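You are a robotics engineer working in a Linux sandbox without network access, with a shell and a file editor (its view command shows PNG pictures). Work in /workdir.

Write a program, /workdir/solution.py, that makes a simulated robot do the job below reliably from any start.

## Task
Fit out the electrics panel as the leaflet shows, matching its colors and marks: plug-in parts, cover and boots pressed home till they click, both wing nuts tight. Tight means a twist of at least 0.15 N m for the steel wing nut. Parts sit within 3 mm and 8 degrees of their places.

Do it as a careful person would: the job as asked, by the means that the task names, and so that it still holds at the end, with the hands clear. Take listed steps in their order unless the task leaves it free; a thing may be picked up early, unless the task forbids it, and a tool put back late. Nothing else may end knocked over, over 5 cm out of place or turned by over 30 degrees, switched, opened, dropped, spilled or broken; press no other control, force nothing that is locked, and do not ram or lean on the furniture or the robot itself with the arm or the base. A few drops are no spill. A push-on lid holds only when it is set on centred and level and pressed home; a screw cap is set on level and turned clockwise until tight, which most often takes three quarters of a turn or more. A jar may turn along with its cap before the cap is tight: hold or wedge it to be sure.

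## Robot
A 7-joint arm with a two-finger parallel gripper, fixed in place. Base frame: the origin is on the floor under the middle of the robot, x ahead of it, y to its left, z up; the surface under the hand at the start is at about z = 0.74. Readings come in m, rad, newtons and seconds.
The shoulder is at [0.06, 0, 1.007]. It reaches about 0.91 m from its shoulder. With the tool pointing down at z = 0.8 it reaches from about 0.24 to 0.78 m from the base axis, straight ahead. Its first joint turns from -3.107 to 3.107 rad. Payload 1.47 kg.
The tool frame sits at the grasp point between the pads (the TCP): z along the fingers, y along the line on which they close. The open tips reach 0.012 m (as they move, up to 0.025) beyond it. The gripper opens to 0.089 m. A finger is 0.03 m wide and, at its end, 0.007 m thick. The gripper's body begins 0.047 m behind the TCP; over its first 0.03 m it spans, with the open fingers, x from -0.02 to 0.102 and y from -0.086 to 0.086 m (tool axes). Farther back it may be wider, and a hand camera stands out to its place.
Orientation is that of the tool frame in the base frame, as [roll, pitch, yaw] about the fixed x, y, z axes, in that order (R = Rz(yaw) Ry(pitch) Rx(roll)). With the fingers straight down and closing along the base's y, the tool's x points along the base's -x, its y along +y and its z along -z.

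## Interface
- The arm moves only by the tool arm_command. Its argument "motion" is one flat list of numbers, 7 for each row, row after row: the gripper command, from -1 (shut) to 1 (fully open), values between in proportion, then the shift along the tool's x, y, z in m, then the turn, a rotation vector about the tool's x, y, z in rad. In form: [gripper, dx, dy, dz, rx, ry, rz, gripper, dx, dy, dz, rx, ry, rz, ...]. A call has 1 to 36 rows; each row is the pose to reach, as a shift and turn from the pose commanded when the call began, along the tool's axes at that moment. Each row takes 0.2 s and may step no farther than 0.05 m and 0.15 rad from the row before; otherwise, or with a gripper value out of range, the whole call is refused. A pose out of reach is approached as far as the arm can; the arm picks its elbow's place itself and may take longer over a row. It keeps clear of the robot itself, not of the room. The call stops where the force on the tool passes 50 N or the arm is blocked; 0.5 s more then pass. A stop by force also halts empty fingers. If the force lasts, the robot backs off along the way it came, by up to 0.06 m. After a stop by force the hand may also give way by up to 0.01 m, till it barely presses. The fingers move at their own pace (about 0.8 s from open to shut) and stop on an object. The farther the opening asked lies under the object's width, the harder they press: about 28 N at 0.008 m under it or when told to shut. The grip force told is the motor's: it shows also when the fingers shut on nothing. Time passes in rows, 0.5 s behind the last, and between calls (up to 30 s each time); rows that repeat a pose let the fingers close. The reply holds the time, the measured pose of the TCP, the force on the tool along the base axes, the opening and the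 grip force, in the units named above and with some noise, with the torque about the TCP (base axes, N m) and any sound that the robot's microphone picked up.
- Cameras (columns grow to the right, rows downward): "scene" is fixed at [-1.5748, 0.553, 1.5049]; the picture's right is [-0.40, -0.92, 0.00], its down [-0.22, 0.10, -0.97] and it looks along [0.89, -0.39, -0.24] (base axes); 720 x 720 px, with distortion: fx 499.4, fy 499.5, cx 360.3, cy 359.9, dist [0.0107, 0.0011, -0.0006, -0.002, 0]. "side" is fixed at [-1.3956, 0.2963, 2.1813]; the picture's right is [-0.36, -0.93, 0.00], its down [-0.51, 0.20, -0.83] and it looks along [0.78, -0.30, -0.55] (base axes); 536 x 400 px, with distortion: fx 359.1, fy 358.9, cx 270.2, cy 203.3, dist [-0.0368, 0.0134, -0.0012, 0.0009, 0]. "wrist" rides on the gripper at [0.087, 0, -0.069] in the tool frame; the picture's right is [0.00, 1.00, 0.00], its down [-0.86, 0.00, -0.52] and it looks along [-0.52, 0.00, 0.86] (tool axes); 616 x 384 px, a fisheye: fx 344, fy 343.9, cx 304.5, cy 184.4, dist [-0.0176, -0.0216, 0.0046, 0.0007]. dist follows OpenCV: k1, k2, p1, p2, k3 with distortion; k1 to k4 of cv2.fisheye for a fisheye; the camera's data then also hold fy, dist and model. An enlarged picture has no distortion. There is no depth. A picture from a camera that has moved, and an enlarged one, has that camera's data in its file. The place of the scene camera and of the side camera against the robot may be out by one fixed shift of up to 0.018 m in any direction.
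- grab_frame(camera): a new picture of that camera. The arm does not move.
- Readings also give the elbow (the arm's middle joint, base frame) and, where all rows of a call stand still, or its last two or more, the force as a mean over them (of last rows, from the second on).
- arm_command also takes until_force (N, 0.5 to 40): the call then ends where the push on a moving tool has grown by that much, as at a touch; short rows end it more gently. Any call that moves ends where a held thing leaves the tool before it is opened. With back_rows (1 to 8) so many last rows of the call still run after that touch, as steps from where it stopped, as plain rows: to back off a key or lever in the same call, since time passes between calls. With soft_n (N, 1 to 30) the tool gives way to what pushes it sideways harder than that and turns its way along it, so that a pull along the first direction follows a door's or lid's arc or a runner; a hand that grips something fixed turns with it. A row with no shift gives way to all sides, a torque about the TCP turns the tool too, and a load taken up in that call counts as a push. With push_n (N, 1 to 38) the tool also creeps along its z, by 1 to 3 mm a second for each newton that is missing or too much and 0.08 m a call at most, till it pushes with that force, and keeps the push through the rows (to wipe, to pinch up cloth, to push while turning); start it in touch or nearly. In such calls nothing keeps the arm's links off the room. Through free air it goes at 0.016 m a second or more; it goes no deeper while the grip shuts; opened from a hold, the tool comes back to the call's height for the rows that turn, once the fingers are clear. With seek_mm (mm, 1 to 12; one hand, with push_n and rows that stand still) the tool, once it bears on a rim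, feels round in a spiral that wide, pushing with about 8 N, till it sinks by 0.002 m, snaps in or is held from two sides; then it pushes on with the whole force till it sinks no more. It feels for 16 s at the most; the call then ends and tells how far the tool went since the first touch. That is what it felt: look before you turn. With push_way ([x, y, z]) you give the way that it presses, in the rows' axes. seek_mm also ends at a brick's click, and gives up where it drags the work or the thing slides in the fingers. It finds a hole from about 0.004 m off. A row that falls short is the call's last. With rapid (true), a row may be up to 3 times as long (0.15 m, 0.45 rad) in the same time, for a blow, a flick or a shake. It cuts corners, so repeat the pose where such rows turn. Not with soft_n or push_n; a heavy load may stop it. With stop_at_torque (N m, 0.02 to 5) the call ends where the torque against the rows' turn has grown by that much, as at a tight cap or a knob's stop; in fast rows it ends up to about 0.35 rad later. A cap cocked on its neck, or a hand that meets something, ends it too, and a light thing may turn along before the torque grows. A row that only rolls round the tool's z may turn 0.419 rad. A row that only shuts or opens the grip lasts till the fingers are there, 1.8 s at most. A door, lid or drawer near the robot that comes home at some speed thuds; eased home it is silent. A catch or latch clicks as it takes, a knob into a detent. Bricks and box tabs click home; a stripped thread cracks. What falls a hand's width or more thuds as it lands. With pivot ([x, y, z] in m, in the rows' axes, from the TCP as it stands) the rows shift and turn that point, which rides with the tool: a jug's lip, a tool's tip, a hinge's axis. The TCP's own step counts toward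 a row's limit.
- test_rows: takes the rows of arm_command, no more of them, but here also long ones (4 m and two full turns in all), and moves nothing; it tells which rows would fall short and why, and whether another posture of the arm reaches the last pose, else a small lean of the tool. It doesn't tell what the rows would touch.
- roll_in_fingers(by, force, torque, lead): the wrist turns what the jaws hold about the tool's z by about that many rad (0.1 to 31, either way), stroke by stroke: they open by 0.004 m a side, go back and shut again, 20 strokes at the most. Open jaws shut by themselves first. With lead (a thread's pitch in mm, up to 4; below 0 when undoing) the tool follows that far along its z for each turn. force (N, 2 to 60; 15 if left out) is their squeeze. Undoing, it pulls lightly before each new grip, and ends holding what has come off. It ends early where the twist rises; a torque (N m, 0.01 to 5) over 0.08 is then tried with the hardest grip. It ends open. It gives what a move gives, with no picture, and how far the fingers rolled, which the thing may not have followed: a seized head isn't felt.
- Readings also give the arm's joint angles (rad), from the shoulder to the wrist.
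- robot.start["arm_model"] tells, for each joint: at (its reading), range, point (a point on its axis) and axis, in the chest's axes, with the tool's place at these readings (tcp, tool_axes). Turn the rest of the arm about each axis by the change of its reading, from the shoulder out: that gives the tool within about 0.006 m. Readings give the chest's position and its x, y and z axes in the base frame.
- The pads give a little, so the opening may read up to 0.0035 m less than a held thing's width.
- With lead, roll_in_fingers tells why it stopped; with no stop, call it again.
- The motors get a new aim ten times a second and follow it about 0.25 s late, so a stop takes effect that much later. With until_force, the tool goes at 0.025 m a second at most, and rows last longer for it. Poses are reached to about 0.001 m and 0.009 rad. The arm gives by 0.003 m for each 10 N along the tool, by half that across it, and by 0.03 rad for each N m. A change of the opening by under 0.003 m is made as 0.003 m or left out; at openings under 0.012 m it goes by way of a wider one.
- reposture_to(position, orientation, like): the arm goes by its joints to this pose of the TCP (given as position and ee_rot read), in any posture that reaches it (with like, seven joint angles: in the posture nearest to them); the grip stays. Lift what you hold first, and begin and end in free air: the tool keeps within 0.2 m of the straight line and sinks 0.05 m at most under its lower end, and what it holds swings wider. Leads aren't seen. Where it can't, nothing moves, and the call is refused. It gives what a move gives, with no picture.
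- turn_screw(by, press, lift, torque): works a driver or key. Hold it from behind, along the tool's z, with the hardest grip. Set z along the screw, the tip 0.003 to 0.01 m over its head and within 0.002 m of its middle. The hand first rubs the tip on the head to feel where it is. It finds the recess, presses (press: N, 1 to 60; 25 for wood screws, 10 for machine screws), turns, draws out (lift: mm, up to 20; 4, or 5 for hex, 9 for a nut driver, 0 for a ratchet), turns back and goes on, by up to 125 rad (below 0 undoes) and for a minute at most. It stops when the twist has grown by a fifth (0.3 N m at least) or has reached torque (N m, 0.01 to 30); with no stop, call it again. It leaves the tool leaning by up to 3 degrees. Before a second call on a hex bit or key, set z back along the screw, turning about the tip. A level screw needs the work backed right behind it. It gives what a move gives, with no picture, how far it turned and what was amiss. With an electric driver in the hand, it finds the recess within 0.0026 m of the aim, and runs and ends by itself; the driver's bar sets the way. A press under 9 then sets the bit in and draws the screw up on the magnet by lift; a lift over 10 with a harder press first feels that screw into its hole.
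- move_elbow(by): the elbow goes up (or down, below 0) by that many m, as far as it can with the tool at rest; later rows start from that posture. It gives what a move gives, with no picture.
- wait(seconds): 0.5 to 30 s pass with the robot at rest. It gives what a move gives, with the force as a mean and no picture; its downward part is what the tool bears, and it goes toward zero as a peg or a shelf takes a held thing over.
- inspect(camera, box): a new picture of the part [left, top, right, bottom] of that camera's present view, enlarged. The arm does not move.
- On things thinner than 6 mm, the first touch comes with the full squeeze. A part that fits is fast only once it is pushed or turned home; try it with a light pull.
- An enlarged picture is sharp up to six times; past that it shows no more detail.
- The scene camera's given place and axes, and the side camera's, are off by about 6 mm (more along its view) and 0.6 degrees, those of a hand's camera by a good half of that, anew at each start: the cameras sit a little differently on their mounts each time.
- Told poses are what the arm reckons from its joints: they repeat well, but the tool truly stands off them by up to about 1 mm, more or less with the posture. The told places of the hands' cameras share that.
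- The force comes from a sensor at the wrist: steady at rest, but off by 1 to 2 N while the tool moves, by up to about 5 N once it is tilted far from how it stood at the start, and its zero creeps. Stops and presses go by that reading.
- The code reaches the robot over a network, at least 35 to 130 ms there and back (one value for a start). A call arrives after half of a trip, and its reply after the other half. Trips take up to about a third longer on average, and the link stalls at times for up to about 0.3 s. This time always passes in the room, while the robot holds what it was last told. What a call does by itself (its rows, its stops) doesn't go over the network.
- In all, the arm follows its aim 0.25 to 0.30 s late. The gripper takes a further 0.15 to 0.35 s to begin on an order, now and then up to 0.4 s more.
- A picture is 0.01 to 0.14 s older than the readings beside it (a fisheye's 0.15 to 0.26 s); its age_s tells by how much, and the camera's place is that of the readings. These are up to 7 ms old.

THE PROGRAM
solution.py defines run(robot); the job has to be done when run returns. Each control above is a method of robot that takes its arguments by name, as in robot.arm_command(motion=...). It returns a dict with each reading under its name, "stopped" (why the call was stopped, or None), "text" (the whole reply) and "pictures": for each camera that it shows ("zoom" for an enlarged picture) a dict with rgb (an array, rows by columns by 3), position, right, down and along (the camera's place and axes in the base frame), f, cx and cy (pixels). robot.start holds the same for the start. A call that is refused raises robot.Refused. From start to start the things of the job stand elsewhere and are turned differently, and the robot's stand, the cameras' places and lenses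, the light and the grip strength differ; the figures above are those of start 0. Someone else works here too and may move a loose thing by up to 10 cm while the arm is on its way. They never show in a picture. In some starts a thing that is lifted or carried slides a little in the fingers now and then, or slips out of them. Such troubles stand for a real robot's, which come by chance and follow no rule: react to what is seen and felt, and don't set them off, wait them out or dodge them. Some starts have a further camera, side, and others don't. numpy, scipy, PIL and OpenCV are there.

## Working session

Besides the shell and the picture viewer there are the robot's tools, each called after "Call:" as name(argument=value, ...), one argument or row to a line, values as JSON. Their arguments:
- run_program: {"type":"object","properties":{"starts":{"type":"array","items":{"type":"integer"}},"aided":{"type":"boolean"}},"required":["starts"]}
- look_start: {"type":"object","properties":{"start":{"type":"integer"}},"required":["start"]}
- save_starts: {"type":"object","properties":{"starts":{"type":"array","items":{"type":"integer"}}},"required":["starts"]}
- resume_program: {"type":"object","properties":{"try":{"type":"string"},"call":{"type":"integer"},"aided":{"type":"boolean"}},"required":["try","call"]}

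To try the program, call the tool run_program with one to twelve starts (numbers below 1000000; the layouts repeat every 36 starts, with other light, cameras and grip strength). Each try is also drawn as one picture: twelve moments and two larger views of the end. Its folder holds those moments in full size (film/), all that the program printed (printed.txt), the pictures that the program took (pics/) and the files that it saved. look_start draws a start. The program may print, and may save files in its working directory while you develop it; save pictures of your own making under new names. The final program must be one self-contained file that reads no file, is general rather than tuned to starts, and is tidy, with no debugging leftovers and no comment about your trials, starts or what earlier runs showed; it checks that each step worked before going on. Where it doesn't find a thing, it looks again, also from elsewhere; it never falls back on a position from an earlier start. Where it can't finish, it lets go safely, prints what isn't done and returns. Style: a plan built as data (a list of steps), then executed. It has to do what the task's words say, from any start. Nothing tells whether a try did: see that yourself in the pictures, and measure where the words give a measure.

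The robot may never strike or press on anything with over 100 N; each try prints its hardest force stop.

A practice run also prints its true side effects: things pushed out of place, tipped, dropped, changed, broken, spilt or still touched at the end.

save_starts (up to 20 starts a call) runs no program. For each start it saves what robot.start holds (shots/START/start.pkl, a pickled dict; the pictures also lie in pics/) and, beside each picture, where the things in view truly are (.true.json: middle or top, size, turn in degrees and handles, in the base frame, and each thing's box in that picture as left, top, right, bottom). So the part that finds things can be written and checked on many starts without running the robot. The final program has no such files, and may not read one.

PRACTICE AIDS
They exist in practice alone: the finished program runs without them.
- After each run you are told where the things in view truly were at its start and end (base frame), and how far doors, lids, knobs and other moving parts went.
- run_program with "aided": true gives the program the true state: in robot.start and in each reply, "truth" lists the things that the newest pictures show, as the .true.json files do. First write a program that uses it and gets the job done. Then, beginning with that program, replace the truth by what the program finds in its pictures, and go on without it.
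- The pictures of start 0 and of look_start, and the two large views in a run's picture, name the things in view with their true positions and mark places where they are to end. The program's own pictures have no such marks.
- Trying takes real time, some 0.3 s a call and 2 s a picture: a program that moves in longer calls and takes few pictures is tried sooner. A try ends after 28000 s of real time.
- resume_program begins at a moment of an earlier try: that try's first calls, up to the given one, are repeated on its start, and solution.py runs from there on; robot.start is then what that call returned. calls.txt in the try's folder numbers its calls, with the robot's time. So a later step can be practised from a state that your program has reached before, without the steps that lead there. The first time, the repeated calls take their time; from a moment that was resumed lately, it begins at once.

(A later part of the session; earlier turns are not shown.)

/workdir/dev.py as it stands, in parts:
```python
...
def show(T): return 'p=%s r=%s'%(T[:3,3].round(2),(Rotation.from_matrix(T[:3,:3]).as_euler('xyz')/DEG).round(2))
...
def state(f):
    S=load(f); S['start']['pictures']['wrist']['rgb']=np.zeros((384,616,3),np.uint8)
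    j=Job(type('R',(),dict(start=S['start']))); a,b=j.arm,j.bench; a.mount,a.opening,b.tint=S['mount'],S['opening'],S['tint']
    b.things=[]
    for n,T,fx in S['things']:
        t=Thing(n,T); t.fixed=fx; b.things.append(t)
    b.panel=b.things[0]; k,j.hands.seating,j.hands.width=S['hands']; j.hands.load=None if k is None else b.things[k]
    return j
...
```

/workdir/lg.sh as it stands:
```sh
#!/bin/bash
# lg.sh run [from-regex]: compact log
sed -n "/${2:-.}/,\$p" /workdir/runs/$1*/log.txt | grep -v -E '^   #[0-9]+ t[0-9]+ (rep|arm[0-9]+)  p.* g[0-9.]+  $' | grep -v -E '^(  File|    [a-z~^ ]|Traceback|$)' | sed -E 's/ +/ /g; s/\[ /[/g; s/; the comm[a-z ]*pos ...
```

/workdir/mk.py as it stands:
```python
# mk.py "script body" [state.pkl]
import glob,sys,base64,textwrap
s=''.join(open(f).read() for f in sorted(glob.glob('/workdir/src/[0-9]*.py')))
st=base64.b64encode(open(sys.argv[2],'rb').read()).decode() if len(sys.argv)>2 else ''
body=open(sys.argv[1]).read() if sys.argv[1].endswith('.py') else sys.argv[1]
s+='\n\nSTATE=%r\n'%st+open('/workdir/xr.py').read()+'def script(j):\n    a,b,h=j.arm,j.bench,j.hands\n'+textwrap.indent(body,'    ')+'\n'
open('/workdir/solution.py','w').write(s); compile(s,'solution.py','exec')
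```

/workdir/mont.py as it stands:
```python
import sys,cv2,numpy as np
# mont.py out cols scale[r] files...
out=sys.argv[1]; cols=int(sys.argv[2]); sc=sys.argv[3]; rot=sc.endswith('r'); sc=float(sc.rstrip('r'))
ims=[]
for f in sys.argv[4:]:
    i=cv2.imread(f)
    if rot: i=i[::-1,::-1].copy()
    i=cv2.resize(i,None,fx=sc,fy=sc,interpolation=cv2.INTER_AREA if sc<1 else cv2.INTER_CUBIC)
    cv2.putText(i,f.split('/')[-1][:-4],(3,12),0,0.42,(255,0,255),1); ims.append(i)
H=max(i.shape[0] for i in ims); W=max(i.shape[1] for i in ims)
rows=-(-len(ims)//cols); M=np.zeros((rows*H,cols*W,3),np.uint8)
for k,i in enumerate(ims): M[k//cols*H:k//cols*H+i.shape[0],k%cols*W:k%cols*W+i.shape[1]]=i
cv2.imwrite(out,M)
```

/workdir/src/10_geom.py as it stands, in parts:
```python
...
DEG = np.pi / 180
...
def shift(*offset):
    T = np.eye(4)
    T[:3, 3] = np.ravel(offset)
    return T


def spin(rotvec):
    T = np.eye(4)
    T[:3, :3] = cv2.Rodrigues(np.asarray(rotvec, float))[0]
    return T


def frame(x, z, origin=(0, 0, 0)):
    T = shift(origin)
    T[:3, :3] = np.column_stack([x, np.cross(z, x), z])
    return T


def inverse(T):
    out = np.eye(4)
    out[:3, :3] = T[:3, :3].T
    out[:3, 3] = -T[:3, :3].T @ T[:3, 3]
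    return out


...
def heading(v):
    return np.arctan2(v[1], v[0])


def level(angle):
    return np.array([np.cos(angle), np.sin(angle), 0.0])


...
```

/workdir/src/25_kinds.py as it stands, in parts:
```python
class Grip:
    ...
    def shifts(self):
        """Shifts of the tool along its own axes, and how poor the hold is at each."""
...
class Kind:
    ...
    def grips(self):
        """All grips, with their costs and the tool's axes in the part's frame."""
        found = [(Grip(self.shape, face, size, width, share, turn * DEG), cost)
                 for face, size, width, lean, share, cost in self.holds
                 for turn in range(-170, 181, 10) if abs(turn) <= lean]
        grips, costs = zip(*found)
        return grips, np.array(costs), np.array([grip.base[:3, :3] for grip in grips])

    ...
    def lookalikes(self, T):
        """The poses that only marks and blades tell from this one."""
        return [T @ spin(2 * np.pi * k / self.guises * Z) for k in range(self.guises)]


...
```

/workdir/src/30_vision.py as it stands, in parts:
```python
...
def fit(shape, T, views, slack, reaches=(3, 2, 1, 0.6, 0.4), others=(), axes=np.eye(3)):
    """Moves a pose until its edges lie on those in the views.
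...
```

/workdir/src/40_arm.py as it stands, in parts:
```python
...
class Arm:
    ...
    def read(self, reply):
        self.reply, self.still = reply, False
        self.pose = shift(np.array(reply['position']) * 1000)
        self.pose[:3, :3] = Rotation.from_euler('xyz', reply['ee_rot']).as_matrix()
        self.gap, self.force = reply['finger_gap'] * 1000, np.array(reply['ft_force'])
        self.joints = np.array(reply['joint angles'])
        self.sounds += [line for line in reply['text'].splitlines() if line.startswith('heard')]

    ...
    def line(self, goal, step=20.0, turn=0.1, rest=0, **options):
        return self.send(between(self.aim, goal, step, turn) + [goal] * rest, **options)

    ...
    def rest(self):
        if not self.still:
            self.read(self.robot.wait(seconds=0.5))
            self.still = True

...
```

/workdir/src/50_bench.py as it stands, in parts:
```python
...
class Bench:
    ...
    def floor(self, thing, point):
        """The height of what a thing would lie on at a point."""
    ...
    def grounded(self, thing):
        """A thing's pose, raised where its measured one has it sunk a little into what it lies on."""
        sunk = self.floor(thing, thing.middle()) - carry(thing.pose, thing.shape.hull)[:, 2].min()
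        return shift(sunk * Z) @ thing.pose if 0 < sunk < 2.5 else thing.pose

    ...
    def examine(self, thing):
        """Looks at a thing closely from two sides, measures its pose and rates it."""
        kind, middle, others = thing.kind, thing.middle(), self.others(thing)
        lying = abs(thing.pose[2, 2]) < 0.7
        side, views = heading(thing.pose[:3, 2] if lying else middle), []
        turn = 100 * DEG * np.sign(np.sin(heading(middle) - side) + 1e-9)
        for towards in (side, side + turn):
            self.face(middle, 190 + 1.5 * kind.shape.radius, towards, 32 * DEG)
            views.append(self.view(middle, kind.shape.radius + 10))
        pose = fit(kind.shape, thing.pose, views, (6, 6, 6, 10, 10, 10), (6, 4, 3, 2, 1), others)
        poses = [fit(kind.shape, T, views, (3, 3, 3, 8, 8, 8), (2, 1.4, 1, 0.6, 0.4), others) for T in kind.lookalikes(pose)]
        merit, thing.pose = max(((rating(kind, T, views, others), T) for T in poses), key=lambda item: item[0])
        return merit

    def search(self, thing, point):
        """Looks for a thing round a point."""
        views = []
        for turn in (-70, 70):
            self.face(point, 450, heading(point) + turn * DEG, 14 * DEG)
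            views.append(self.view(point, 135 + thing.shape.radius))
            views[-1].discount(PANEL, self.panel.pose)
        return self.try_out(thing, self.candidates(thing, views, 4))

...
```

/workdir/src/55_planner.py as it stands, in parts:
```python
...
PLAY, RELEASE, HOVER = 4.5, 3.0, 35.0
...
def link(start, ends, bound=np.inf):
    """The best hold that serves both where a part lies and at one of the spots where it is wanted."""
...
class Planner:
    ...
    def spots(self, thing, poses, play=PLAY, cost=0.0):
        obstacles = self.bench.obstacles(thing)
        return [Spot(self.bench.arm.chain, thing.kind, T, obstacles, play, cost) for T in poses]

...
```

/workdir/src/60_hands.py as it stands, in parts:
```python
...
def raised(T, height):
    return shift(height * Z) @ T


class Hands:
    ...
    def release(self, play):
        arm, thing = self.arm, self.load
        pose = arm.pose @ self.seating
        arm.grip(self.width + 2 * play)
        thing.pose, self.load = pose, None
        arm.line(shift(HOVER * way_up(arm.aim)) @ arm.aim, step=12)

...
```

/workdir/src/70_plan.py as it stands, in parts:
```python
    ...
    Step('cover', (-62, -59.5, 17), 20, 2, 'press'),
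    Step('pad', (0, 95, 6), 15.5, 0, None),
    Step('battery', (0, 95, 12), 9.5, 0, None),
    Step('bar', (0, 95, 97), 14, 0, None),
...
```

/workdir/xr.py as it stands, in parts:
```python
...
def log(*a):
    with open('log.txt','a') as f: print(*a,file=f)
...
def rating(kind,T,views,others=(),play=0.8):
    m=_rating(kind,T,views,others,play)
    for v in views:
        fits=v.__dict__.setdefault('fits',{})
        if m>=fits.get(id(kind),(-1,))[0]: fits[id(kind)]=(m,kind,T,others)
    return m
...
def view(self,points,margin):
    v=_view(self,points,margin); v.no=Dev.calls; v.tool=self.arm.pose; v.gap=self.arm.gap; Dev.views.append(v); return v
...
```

View /workdir/m.png

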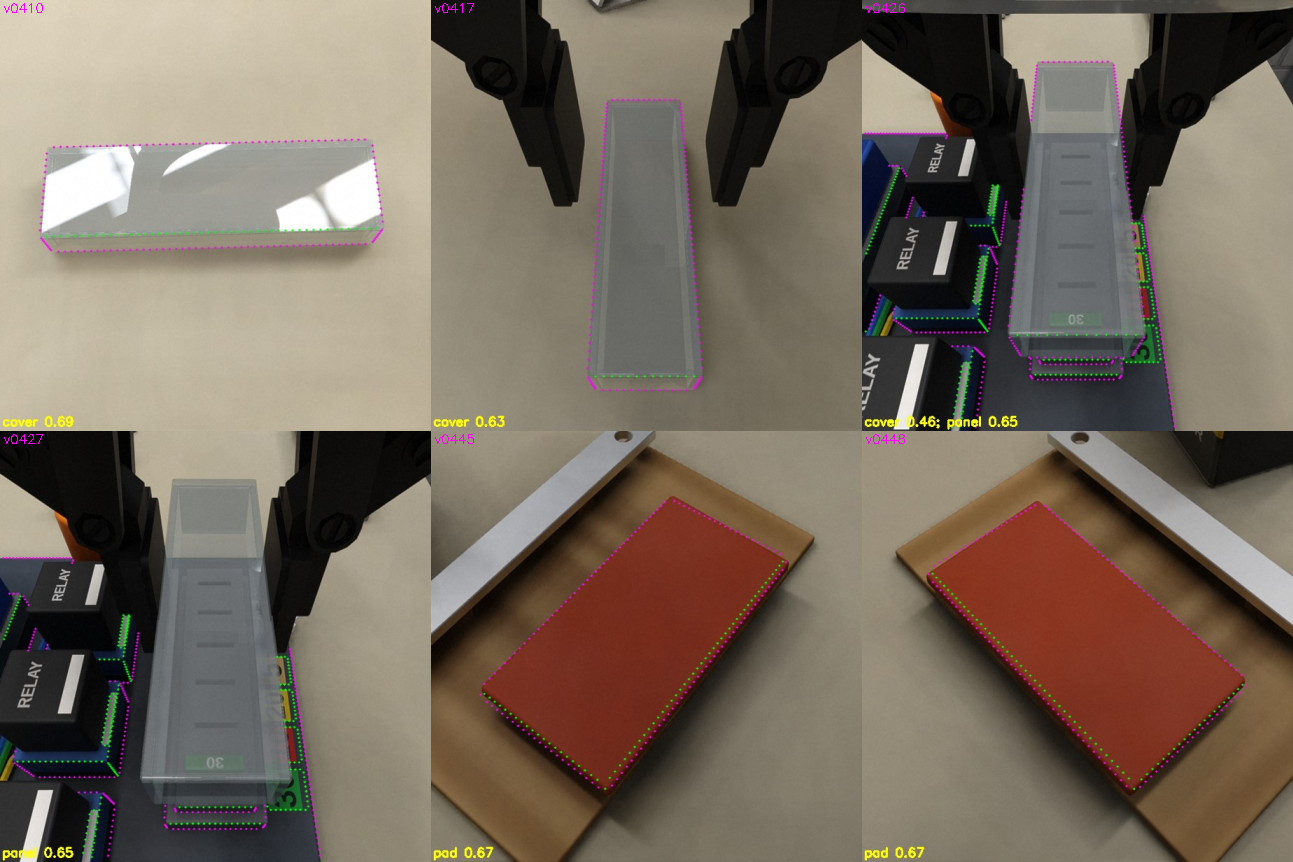

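```bash
cd /workdir && python3 - <<'E'
s=open('src/50_bench.py').read()
old=s[s.index("        pose = fit(kind.shape, thing.pose, views, (6, 6, 6, 10, 10, 10)"):s.index("    def search(self")]
new='''        pose = fit(kind.shape, thing.pose, views, (6, 6, 6, 10, 10, 10), (6, 4, 3, 2, 1), others)
        starts = [(T, (3, 3, 3, 8, 8, 8), 0.0) for T in kind.lookalikes(pose)]
        if len(kind.rests) == 1:
            flat = frame(level(heading(pose[:3, 0])), Z, np.r_[pose[:2, 3], self.floor(thing, pose[:3, 3])])
            starts += [(T, (3, 3, 0.6, 0.2, 0.2, 8), 0.05) for T in kind.lookalikes(flat)]
        poses = [(fit(kind.shape, T, views, slack, (3, 2, 1.4, 1, 0.6, 0.4), others), bonus) for T, slack, bonus in starts]
        merit, thing.pose = max(((rating(kind, T, views, others) + bonus, T) for T, bonus in poses), key=lambda item: item[0])
        return merit

'''
s=s.replace(old,new); open('src/50_bench.py','w').write(s)
E
python3 mk.py "steps(j,[12,13,14])" runs/026_start1/state442.pkl
```

```text
(no output)
```

Call:
resume_program(
  try="026_start1",
  call=442,
)

```text
start 1: the program ran to its end; ended at 650 s after 18 calls; force stops 0; side effects: none; picture: runs/027_start1/film.png
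truly, at the start (base frame, m): battery pad middle [0.507, 0.358, 0.758], turned -92.0 degrees; small battery middle [0.563, 0.208, 0.786], turned -113.0 degrees; hold-down bar middle [0.504, 0.292, 0.758], turned -92.0 degrees; steel wing nut middle [0.309, 0.287, 0.746], turned 128.0 degrees; red terminal boot middle [0.396, 0.163, 0.747], turned 134.0 degrees; steel wing nut middle [0.299, 0.011, 0.746], turned 117.0 degrees; black terminal boot middle [0.33, 0.398, 0.747], turned -21.0 degrees; beige fuse middle [0.634, -0.175, 0.743], turned 16.0 degrees; red fuse middle [0.481, -0.365, 0.743], turned 152.0 degrees; blue fuse middle [0.423, -0.449, 0.743], turned -61.0 degrees; yellow fuse middle [0.29, -0.052, 0.743], turned 4.0 degrees; white fuse middle [0.374, -0.133, 0.749], turned -142.0 degrees; green fuse middle [0.504, -0.165, 0.749], turned -115.0 degrees; relay middle [0.398, -0.276, 0.754], turned 54.0 degrees; relay middle [0.573, -0.24, 0.754], turned -140.0 degrees; relay middle [0.371, -0.514, 0.754], turned 125.0 degrees
truly, at the end (base frame, m): battery pad middle [0.507, 0.358, 0.758], turned -92.0 degrees; small battery middle [0.563, 0.208, 0.786], turned -113.0 degrees; hold-down bar middle [0.504, 0.292, 0.758], turned -92.0 degrees; steel wing nut middle [0.309, 0.287, 0.746], turned 128.0 degrees; red terminal boot middle [0.396, 0.163, 0.747], turned 134.0 degrees; steel wing nut middle [0.299, 0.011, 0.746], turned 117.0 degrees; black terminal boot middle [0.33, 0.398, 0.747], turned -21.0 degrees; red fuse middle [0.481, -0.365, 0.743], turned 152.0 degrees; blue fuse middle [0.423, -0.449, 0.743], turned -61.0 degrees; yellow fuse middle [0.29, -0.052, 0.743], turned 4.0 degrees; white fuse middle [0.374, -0.133, 0.749], turned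 -142.0 degrees; green fuse middle [0.409, -0.045, 0.769], turned -90.0 degrees; relay middle [0.464, -0.022, 0.773], turned -90.0 degrees; relay middle [0.464, -0.067, 0.773], turned -90.0 degrees; relay middle [0.464, -0.112, 0.773], turned -90.0 degrees; flasher middle [0.464, -0.157, 0.776], turned -88.0 degrees
there is no way to grip the pad
there is no way to grip the pad
there is no way to grip the pad
ion.py", line 1535, in do
    self.hands.insert(seat, step.depth, step.proud)
                      ^^^^
UnboundLocalError: cannot access local variable 'seat' where it is not associated with a value
```

```bash
cd /workdir && ./lg.sh 027 . 200 | tail -60;  ls runs/027*/*.jpg | sed 's/.*\///' | tr '\n' ' '
```

```text
examine(pad p=[36.24 391.42 14.47] r=[0.67 -0.08 -2.53]) -> 0.87 now pad p=[36.33 391.32 14.53] r=[0.09 -0.04 -2.48] cpu0.3
next_move(pad p=[36.33 391.32 14.53] r=[0.09 -0.04 -2.48], [2]) -> (NO MOVE, False) cpu0.5
examine(pad p=[36.33 391.32 14.53] r=[0.09 -0.04 -2.48]) -> 0.89 now pad p=[36.33 391.09 14.41] r=[-0.02 0.05 -2.49] cpu0.3
next_move(pad p=[36.33 391.09 14.41] r=[-0.02 0.05 -2.49], [2]) -> (NO MOVE, False) cpu0.4
examine(pad p=[36.33 391.09 14.41] r=[-0.02 0.05 -2.49]) -> 0.88 now pad p=[36.21 391.16 14.41] r=[0.14 -0.04 -2.58] cpu0.3
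next_move(pad p=[36.21 391.16 14.41] r=[0.14 -0.04 -2.58], [2]) -> (NO MOVE, False) cpu0.4
UnboundLocalError: cannot access local variable 'seat' where it is not associated with a value
=== snapshot 460 end t 650 real 25
v0445.jpg v0448.jpg v0451.jpg v0454.jpg v0457.jpg v0460.jpg 
```

```bash
cd /workdir && cat > t23.py <<'E'
from dev import *
j=state('runs/027_start1/state460.pkl'); b=j.bench; P=b.panel.pose
for t in b.things: print(t.name, t.fixed, None if t.pose is None else show(inverse(P)@t.pose))
th=[t for t in b.things if t.name=='pad'][0]
start,=j.planner.spots(th,[b.grounded(th)]); goal,=j.planner.spots(th,[P@shift(0,95,6)],RELEASE)
for i,g in enumerate(start.grips):
    print(i,round(g.turn/DEG),len(g.shifts[0]),np.isfinite(start.tightness(i)).sum(),np.isfinite(goal.tightness(i)).sum())
g=start.grips[2]; print(g.shifts[0][:,2].min(),g.shifts[0][:,2].max())
E
python3 t23.py; python3 mont.py m.png 2 0.8 runs/027_start1/v0445.jpg runs/027_start1/v0448.jpg
```

```text
panel True p=[0. 0. 0.] r=[0. 0. 0.]
pad False p=[ 36.21 391.16  14.41] r=[ 0.14 -0.04 -2.58]
rack True p=[-149.58 -287.21   -0.84] r=[ -0.02   0.45 179.93]
battery False p=[ 92.84 241.39   1.23] r=[  0.67   0.1  -23.5 ]
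bar False p=[ 33.92 325.45  13.44] r=[ 0.66 -0.08 -2.32]
ignition unit True p=[ 58.  -59.   25.1] r=[0. 0. 0.]
rest False p=[ 35.51 371.5    0.12] r=[ 0.26  3.49 89.95]
cover True p=[-62.  -59.5  17. ] r=[0. 0. 0.]
flasher True p=[  -6.  -124.    25.1] r=[0. 0. 0.]
cradle False p=[  25.17 -237.26   -0.49] r=[  1.51   3.71 179.68]
relay True p=[-6.  11.  25.1] r=[0. 0. 0.]
relay True p=[ -6.  -34.   25.1] r=[0. 0. 0.]
relay True p=[ -6.  -79.   25.1] r=[0. 0. 0.]
red boot False p=[-74.62 195.58  -0.42] r=[ 0.72  1.62 -4.5 ]
black boot False p=[-140.01  430.67    0.31] r=[0.04 0.03 0.27]
green fuse True p=[-61.46 -12.28  25.39] r=[ -0.75  -0.13 179.51]
red fuse False p=[   9.1  -330.55    1.66] r=[94.66 -0.19 62.  ]
yellow fuse False p=[-177.31  -19.11    2.48] r=[ 91.95  -0.11 -86.98]
beige fuse False p=[ 166.75 -141.35    2.46] r=[ 90.06   1.97 -75.68]
blue fuse False p=[ -45.24 -418.28    2.16] r=[  88.48    0.42 -151.58]
white fuse False p=[ -97.44 -102.41    8.76] r=[ 90.13  -0.07 143.01]
wing nut False p=[-178.79   40.27    5.83] r=[ 90.49  -0.58 116.23]
wing nut False p=[-168.02  314.09    5.85] r=[ 90.76   1.07 129.45]
leaflet False p=[314. 100.   0.] r=[0. 0. 5.]
0 -20 412 46 0
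1 -10 456 73 0
2 0 494 133 0
3 10 456 117 0
4 20 412 88 0
5 -20 412 88 0
6 -10 456 117 0
7 0 494 133 0
8 10 456 73 0
9 20 412 46 0
1.0 21.0
```

```bash
cd /workdir && cat >> t23.py <<'E'
print('---')
for p in (0,3,6,9,12):
    goal,=j.planner.spots(th,[P@shift(0,95,6+p)],RELEASE); m=link(start,[goal]); print(p,m.cost,m.spot and show(m.hold))
E
python3 t23.py | sed -n '/---/,$p'
```

```text
---
0 inf None
3 1.2779594517456605 p=[10.5  0.  22.1] r=[180.   0.   0.]
6 0.8391275189933063 p=[10.5  0.  21.1] r=[180.   0.   0.]
9 0.7865207038300162 p=[10.5  0.  21.1] r=[180.   0.   0.]
12 0.7865207038300162 p=[10.5  0.  21.1] r=[180.   0.   0.]
```

```bash
cd /workdir && sed -i "s/Step('pad', (0, 95, 6), 15.5, 0, None)/Step('pad', (0, 95, 6), 15.5, 7, None)/; s/Step('battery', (0, 95, 12), 9.5, 0, None)/Step('battery', (0, 95, 12), 9.5, -1, None)/" src/70_plan.py && python3 mk.py "steps(j,[12,13,14])" runs/026_start1/state442.pkl
```

```text
(no output)
```

Call:
resume_program(
  try="026_start1",
  call=442,
)

```text
start 1: the program ran to its end; ended at 717 s after 68 calls; force stops 0; side effects: none; picture: runs/028_start1/film.png
truly, at the start (base frame, m): battery pad middle [0.507, 0.358, 0.758], turned -92.0 degrees; small battery middle [0.563, 0.208, 0.786], turned -113.0 degrees; hold-down bar middle [0.504, 0.292, 0.758], turned -92.0 degrees; steel wing nut middle [0.309, 0.287, 0.746], turned 128.0 degrees; red terminal boot middle [0.396, 0.163, 0.747], turned 134.0 degrees; steel wing nut middle [0.299, 0.011, 0.746], turned 117.0 degrees; black terminal boot middle [0.33, 0.398, 0.747], turned -21.0 degrees; beige fuse middle [0.634, -0.175, 0.743], turned 16.0 degrees; red fuse middle [0.481, -0.365, 0.743], turned 152.0 degrees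; blue fuse middle [0.423, -0.449, 0.743], turned -61.0 degrees; yellow fuse middle [0.29, -0.052, 0.743], turned 4.0 degrees; white fuse middle [0.374, -0.133, 0.749], turned -142.0 degrees; green fuse middle [0.504, -0.165, 0.749], turned -115.0 degrees; relay middle [0.398, -0.276, 0.754], turned 54.0 degrees; relay middle [0.573, -0.24, 0.754], turned -140.0 degrees; relay middle [0.371, -0.514, 0.754], turned 125.0 degrees
truly, at the end (base frame, m): battery pad middle [0.476, 0.061, 0.757], turned 90.0 degrees; small battery middle [0.466, 0.061, 0.806], turned -91.0 degrees; hold-down bar middle [0.504, 0.293, 0.758], turned -92.0 degrees; steel wing nut middle [0.309, 0.287, 0.746], turned 128.0 degrees; red terminal boot middle [0.396, 0.163, 0.747], turned 134.0 degrees; steel wing nut middle [0.299, 0.011, 0.746], turned 117.0 degrees; black terminal boot middle [0.33, 0.398, 0.747], turned -21.0 degrees; yellow fuse middle [0.29, -0.052, 0.743], turned 4.0 degrees; white fuse middle [0.374, -0.133, 0.749], turned -142.0 degrees; relay middle [0.464, -0.022, 0.773], turned -90.0 degrees; relay middle [0.464, -0.067, 0.773], turned -90.0 degrees; relay middle [0.464, -0.112, 0.773], turned -90.0 degrees; flasher middle [0.464, -0.157, 0.776], turned -88.0 degrees; ignition unit middle [0.528, -0.092, 0.772], turned -90.0 degrees; fuse cover middle [0.408, -0.092, 0.77], turned -90.0 degrees; pad rest middle [0.506, 0.335, 0.747], turned -93.0 degrees
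there is no way to grip the bar
there is no way to grip the bar
there is no way to grip the bar
ion.py", line 1535, in do
    self.hands.insert(seat, step.depth, step.proud)
                      ^^^^
UnboundLocalError: cannot access local variable 'seat' where it is not associated with a value
```

```bash
cd /workdir && ./lg.sh 028 . 200 | tail -60;  ls runs/028*/*.jpg | sed 's/.*\///' | tr '\n' ' '
```

```text
examine(pad p=[36.24 391.42 14.47] r=[0.67 -0.08 -2.53]) -> 0.89 now pad p=[36.3 390.95 14.48] r=[0.1 -0.02 -2.52] cpu0.3
next_move(pad p=[36.3 390.95 14.48] r=[0.1 -0.02 -2.52], [2]) -> (move 0.8 w57 -> L0 p=[0. 95. 13.] r=[0. 0. 180.], True) cpu0.1
 #454 t642 arm6 {'until_force': 6} p[25.8 391.5 35.2] F[0. -0.1 0.1] M[0.01 0. 0.02] g66.4 
take(pad p=[36.3 390.95 14.48] r=[0.1 -0.02 -2.52], move 0.8 w57 -> L0 p=[0. 95. 13.] r=[0. 0. 180.]) -> None pick L0 cpu0.1
bring(p=[-0. 95. 6.] r=[0. 0. 180.], 23.50) -> p=[0.12 94.97 6.21] r=[-0.16 0.06 179.95] in-hand change p=[-0.15 0.21 1.54] r=[-0.07 -1.48 -0.2 ] cpu0.5
 #464 t657 arm5 {'until_force': 8} p[10.4 94.9 41.4] F[0.3 0. 0.3] M[0.04 -0.02 0.01] g55.2 row 5: FORCE 
lower(p=[0.12 94.97 13.21] r=[-0.16 0.06 179.95], 8) -> 4.58 cpu0.0
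insert(p=[-0. 95. 6.] r=[0. 0. 180.], 15.50, 7) -> 4.58 cpu0.6
=== snapshot 466 after step 12 pad t 660 real 37
examine(battery p=[92.84 241.39 1.23] r=[0.67 0.1 -23.5 ]) -> 0.67 now battery p=[92.49 240.47 -0.94] r=[0.01 0. -23.38] cpu0.4
next_move(battery p=[92.49 240.47 -0.94] r=[0.01 0. -23.38], [1]) -> (move 0.2 w58 -> L0 p=[-0. 95. 11.] r=[0. 0. 0.], True) cpu0.0
 #480 t678 arm6 {'until_force': 6} p[90.8 240.6 74.4] F[0.1 0.2 0.2] M[-0.03 0.02 0. ] g66.1 
take(battery p=[92.49 240.47 -0.94] r=[0.01 0. -23.38], move 0.2 w58 -> L0 p=[-0. 95. 11.] r=[0. 0. 0.]) -> None pick L0 cpu0.1
bring(p=[0. 95. 12.] r=[0. 0. 0.], 17.50) -> p=[-0.13 95.06 13.05] r=[0.19 -0.03 0.01] in-hand change p=[-0.17 0.02 -0.61] r=[-0.1 -0.15 -0.03] cpu0.4
 #490 t691 arm6 {'until_force': 8} p[-0.8 94.4 102.3] F[-2.6 0. -2.5] M[0. -0.02 0.02] g58.0 row 4: FORCE 
lower(p=[-0.13 95.06 12.05] r=[0.19 -0.03 0.01], 8) -> 14.69 cpu0.0
insert(p=[0. 95. 12.] r=[0. 0. 0.], 9.50, -1) -> 14.69 cpu0.5
=== snapshot 492 after step 13 battery t 694 real 71
examine(bar p=[33.92 325.45 13.44] r=[0.66 -0.08 -2.32]) -> 0.85 now bar p=[33.28 325.57 14.76] r=[0.05 0.01 -2.44] cpu0.2
next_move(bar p=[33.28 325.57 14.76] r=[0.05 0.01 -2.44], [2]) -> (NO MOVE, False) cpu0.3
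examine(bar p=[33.28 325.57 14.76] r=[0.05 0.01 -2.44]) -> 0.86 now bar p=[33.22 325.45 14.65] r=[0.06 0.07 -2.54] cpu0.2
next_move(bar p=[33.22 325.45 14.65] r=[0.06 0.07 -2.54], [2]) -> (NO MOVE, False) cpu0.2
examine(bar p=[33.22 325.45 14.65] r=[0.06 0.07 -2.54]) -> 0.86 now bar p=[33.48 325.46 14.48] r=[0.06 0.05 -2.56] cpu0.3
next_move(bar p=[33.48 325.46 14.48] r=[0.06 0.05 -2.56], [2]) -> (NO MOVE, False) cpu0.2
UnboundLocalError: cannot access local variable 'seat' where it is not associated with a value
=== snapshot 510 end t 717 real 91
v0445.jpg v0448.jpg v0452.jpg v0461.jpg v0462.jpg v0470.jpg v0473.jpg v0478.jpg v0487.jpg v0488.jpg v0495.jpg v0498.jpg v0501.jpg v0504.jpg v0507.jpg v0510.jpg 
```

```bash
cd /workdir && cd runs/028_start1 && python3 ../../mont.py /workdir/m.png 3 0.7 v0452.jpg v0461.jpg v0462.jpg v0478.jpg v0487.jpg v0488.jpg; grep -E "^   #46[0-6]" log.txt | cut -c1-150
```

```text
   #463 t655 arm1  p[ 9.9 94.6 47.8] F[-0.1  0.  -0.2] M[ 0.   -0.01  0.02] g55.2  
   #464 t657 arm5 {'until_force': 8} p[10.4 94.9 41.4] F[0.3 0.  0.3] M[ 0.04 -0.02  0.01] g55.2 stopped in row 5: FORCE 
   #465 t658 arm2  p[10.1 94.9 41.2] F[0.  0.  0.2] M[0.01 0.01 0.01] g63.3  
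   #466 t660 arm3  p[ 9.9 94.7 76.3] F[0.  0.1 0.1] M[-0.01  0.    0.01] g63.3  
```

View /workdir/m.png

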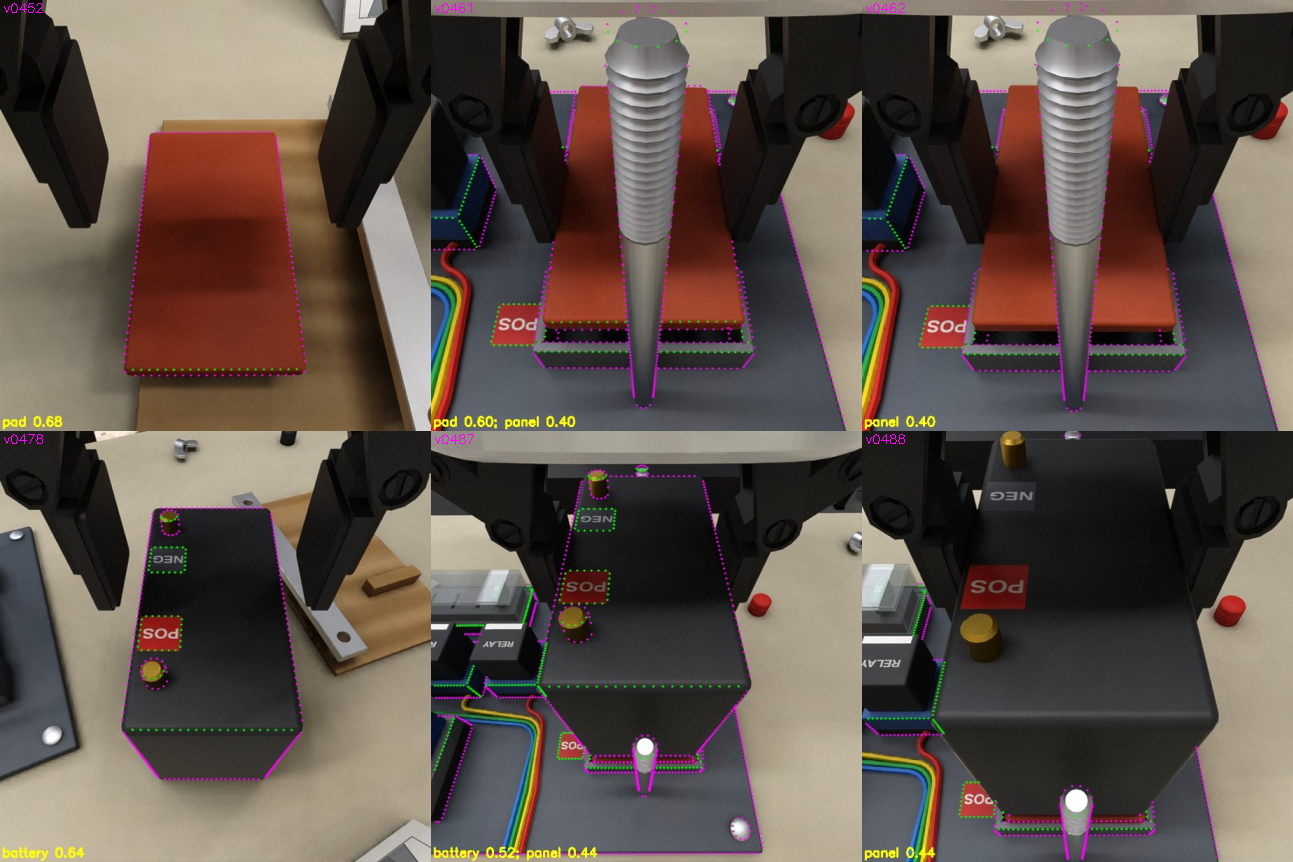

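```bash
cd /workdir && grep -E "^   #48[1-9]" runs/028_start1/log.txt | cut -c1-130 | tail -3; ls runs/028_start1/state*; cat > e1.py <<'E'
th=h.load; seen=b.panel.pose@shift(0,95,6)@spin(np.pi*Z)
for k,z in enumerate(np.arange(19,0,-1.5)):
    a.line(raised(seen,z)@inverse(h.seating)); a.rest(); s=inverse(seen)@a.pose@h.seating
    log('   height %s F%s M%s'%(s[:3,3].round(1),a.force,a.reply['torque']))
    if k%3==0 or a.force[2]>9: b.view(seen[:3,3],70)
    if a.force[2]>9: break
a.line(raised(a.aim,3)); h.release(RELEASE); b.examine(th)
E
python3 mk.py e1.py runs/028_start1/state462.pkl
```

```text
   #484 t685 rep  p[ -0.8  94.5 240.2] F[-0.1  0.2 -5.5] M[-0.03  0.    0.  ] g58.0  
   #485 t687 arm5  p[ -0.4  94.4 105.4] F[-0.1  0.2 -5.5] M[-0.02 -0.02  0.01] g58.0  
   #489 t690 arm1  p[ -0.5  94.3 102.5] F[-2.4 -0.3 -0.9] M[-0.14 -0.11 -0.06] g58.0  
runs/028_start1/state456.pkl
runs/028_start1/state462.pkl
runs/028_start1/state466.pkl
runs/028_start1/state482.pkl
runs/028_start1/state488.pkl
runs/028_start1/state492.pkl
runs/028_start1/state510.pkl
```

Call:
resume_program(
  try="028_start1",
  call=462,
)

```text
start 1: the program ran to its end; ended at 686 s after 33 calls; force stops 0; side effects: none; picture: runs/029_start1/film.png
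truly, at the start (base frame, m): battery pad middle [0.507, 0.358, 0.758], turned -92.0 degrees; small battery middle [0.563, 0.208, 0.786], turned -113.0 degrees; hold-down bar middle [0.504, 0.292, 0.758], turned -92.0 degrees; steel wing nut middle [0.309, 0.287, 0.746], turned 128.0 degrees; red terminal boot middle [0.396, 0.163, 0.747], turned 134.0 degrees; steel wing nut middle [0.299, 0.011, 0.746], turned 117.0 degrees; black terminal boot middle [0.33, 0.398, 0.747], turned -21.0 degrees; beige fuse middle [0.634, -0.175, 0.743], turned 16.0 degrees; red fuse middle [0.481, -0.365, 0.743], turned 152.0 degrees; blue fuse middle [0.423, -0.449, 0.743], turned -61.0 degrees; yellow fuse middle [0.29, -0.052, 0.743], turned 4.0 degrees; white fuse middle [0.374, -0.133, 0.749], turned -142.0 degrees; green fuse middle [0.504, -0.165, 0.749], turned -115.0 degrees; relay middle [0.398, -0.276, 0.754], turned 54.0 degrees; relay middle [0.573, -0.24, 0.754], turned -140.0 degrees; relay middle [0.371, -0.514, 0.754], turned 125.0 degrees
truly, at the end (base frame, m): battery pad middle [0.474, 0.063, 0.757], turned 90.0 degrees; small battery middle [0.563, 0.208, 0.786], turned -113.0 degrees; hold-down bar middle [0.504, 0.293, 0.758], turned -92.0 degrees; steel wing nut middle [0.309, 0.287, 0.746], turned 128.0 degrees; red terminal boot middle [0.396, 0.163, 0.747], turned 134.0 degrees; steel wing nut middle [0.299, 0.011, 0.746], turned 117.0 degrees; black terminal boot middle [0.33, 0.398, 0.747], turned -21.0 degrees; beige fuse middle [0.634, -0.175, 0.743], turned 16.0 degrees; red fuse middle [0.481, -0.365, 0.743], turned 152.0 degrees; yellow fuse middle [0.29, -0.052, 0.743], turned 4.0 degrees; white fuse middle [0.374, -0.133, 0.749], turned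 -142.0 degrees; green fuse middle [0.409, -0.045, 0.769], turned -90.0 degrees; relay middle [0.464, -0.022, 0.773], turned -90.0 degrees; relay middle [0.464, -0.067, 0.773], turned -90.0 degrees; relay middle [0.464, -0.112, 0.773], turned -90.0 degrees; flasher middle [0.464, -0.157, 0.776], turned -88.0 degrees
```

```bash
cd /workdir && ./lg.sh 029 . 200 | tail -20; cd runs/029*/ && python3 ../../mont.py /workdir/m.png 3 0.7 ../028_start1/v0495.jpg ../028_start1/v0498.jpg $(ls v*.jpg | tail -4)
```

```text
 height [-0.4 0.3 19.4] F[0.1 0.2 -0.2] M[-0.01, 0.02, 0.02]
 height [-0.4 0.4 18.3] F[0. 0.3 -0.3] M[-0.05, 0.01, 0.0]
 height [-0.4 0.4 15.9] F[-0.2 0.2 -0.3] M[-0.03, -0.03, 0.0]
 height [-0.4 0.4 14.7] F[0. 0.1 -0.2] M[-0.01, 0.0, 0.01]
 height [-0.6 0.5 13.5] F[0. 0.2 -0.1] M[-0.02, 0.0, 0.01]
 height [-0.7 0.2 12.3] F[0.2 0.3 1.8] M[0.03, -0.09, 0.0]
 height [-0.6 0.2 12. ] F[0.6 0.3 3.7] M[0.09, -0.16, -0.01]
 height [-0.9 0.2 11.7] F[-2.2 -0.5 7. ] M[0.19, -0.27, 0.04]
 height [-1.2 0.1 11.2] F[-1.8 -0.2 8.4] M[0.18, -0.33, 0.03]
 height [-1.6 0.1 9.8] F[-2.8 -0.4 10.1] M[0.25, -0.39, 0.05]
examine(pad p=[1.55 94.93 16.33] r=[-0.16 0.44 179.9 ]) -> 0.55 now pad p=[-1.53 95.29 15.08] r=[-0.03 -0.04 178.67] cpu0.3
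=== snapshot 495 end t 685 real 41
```

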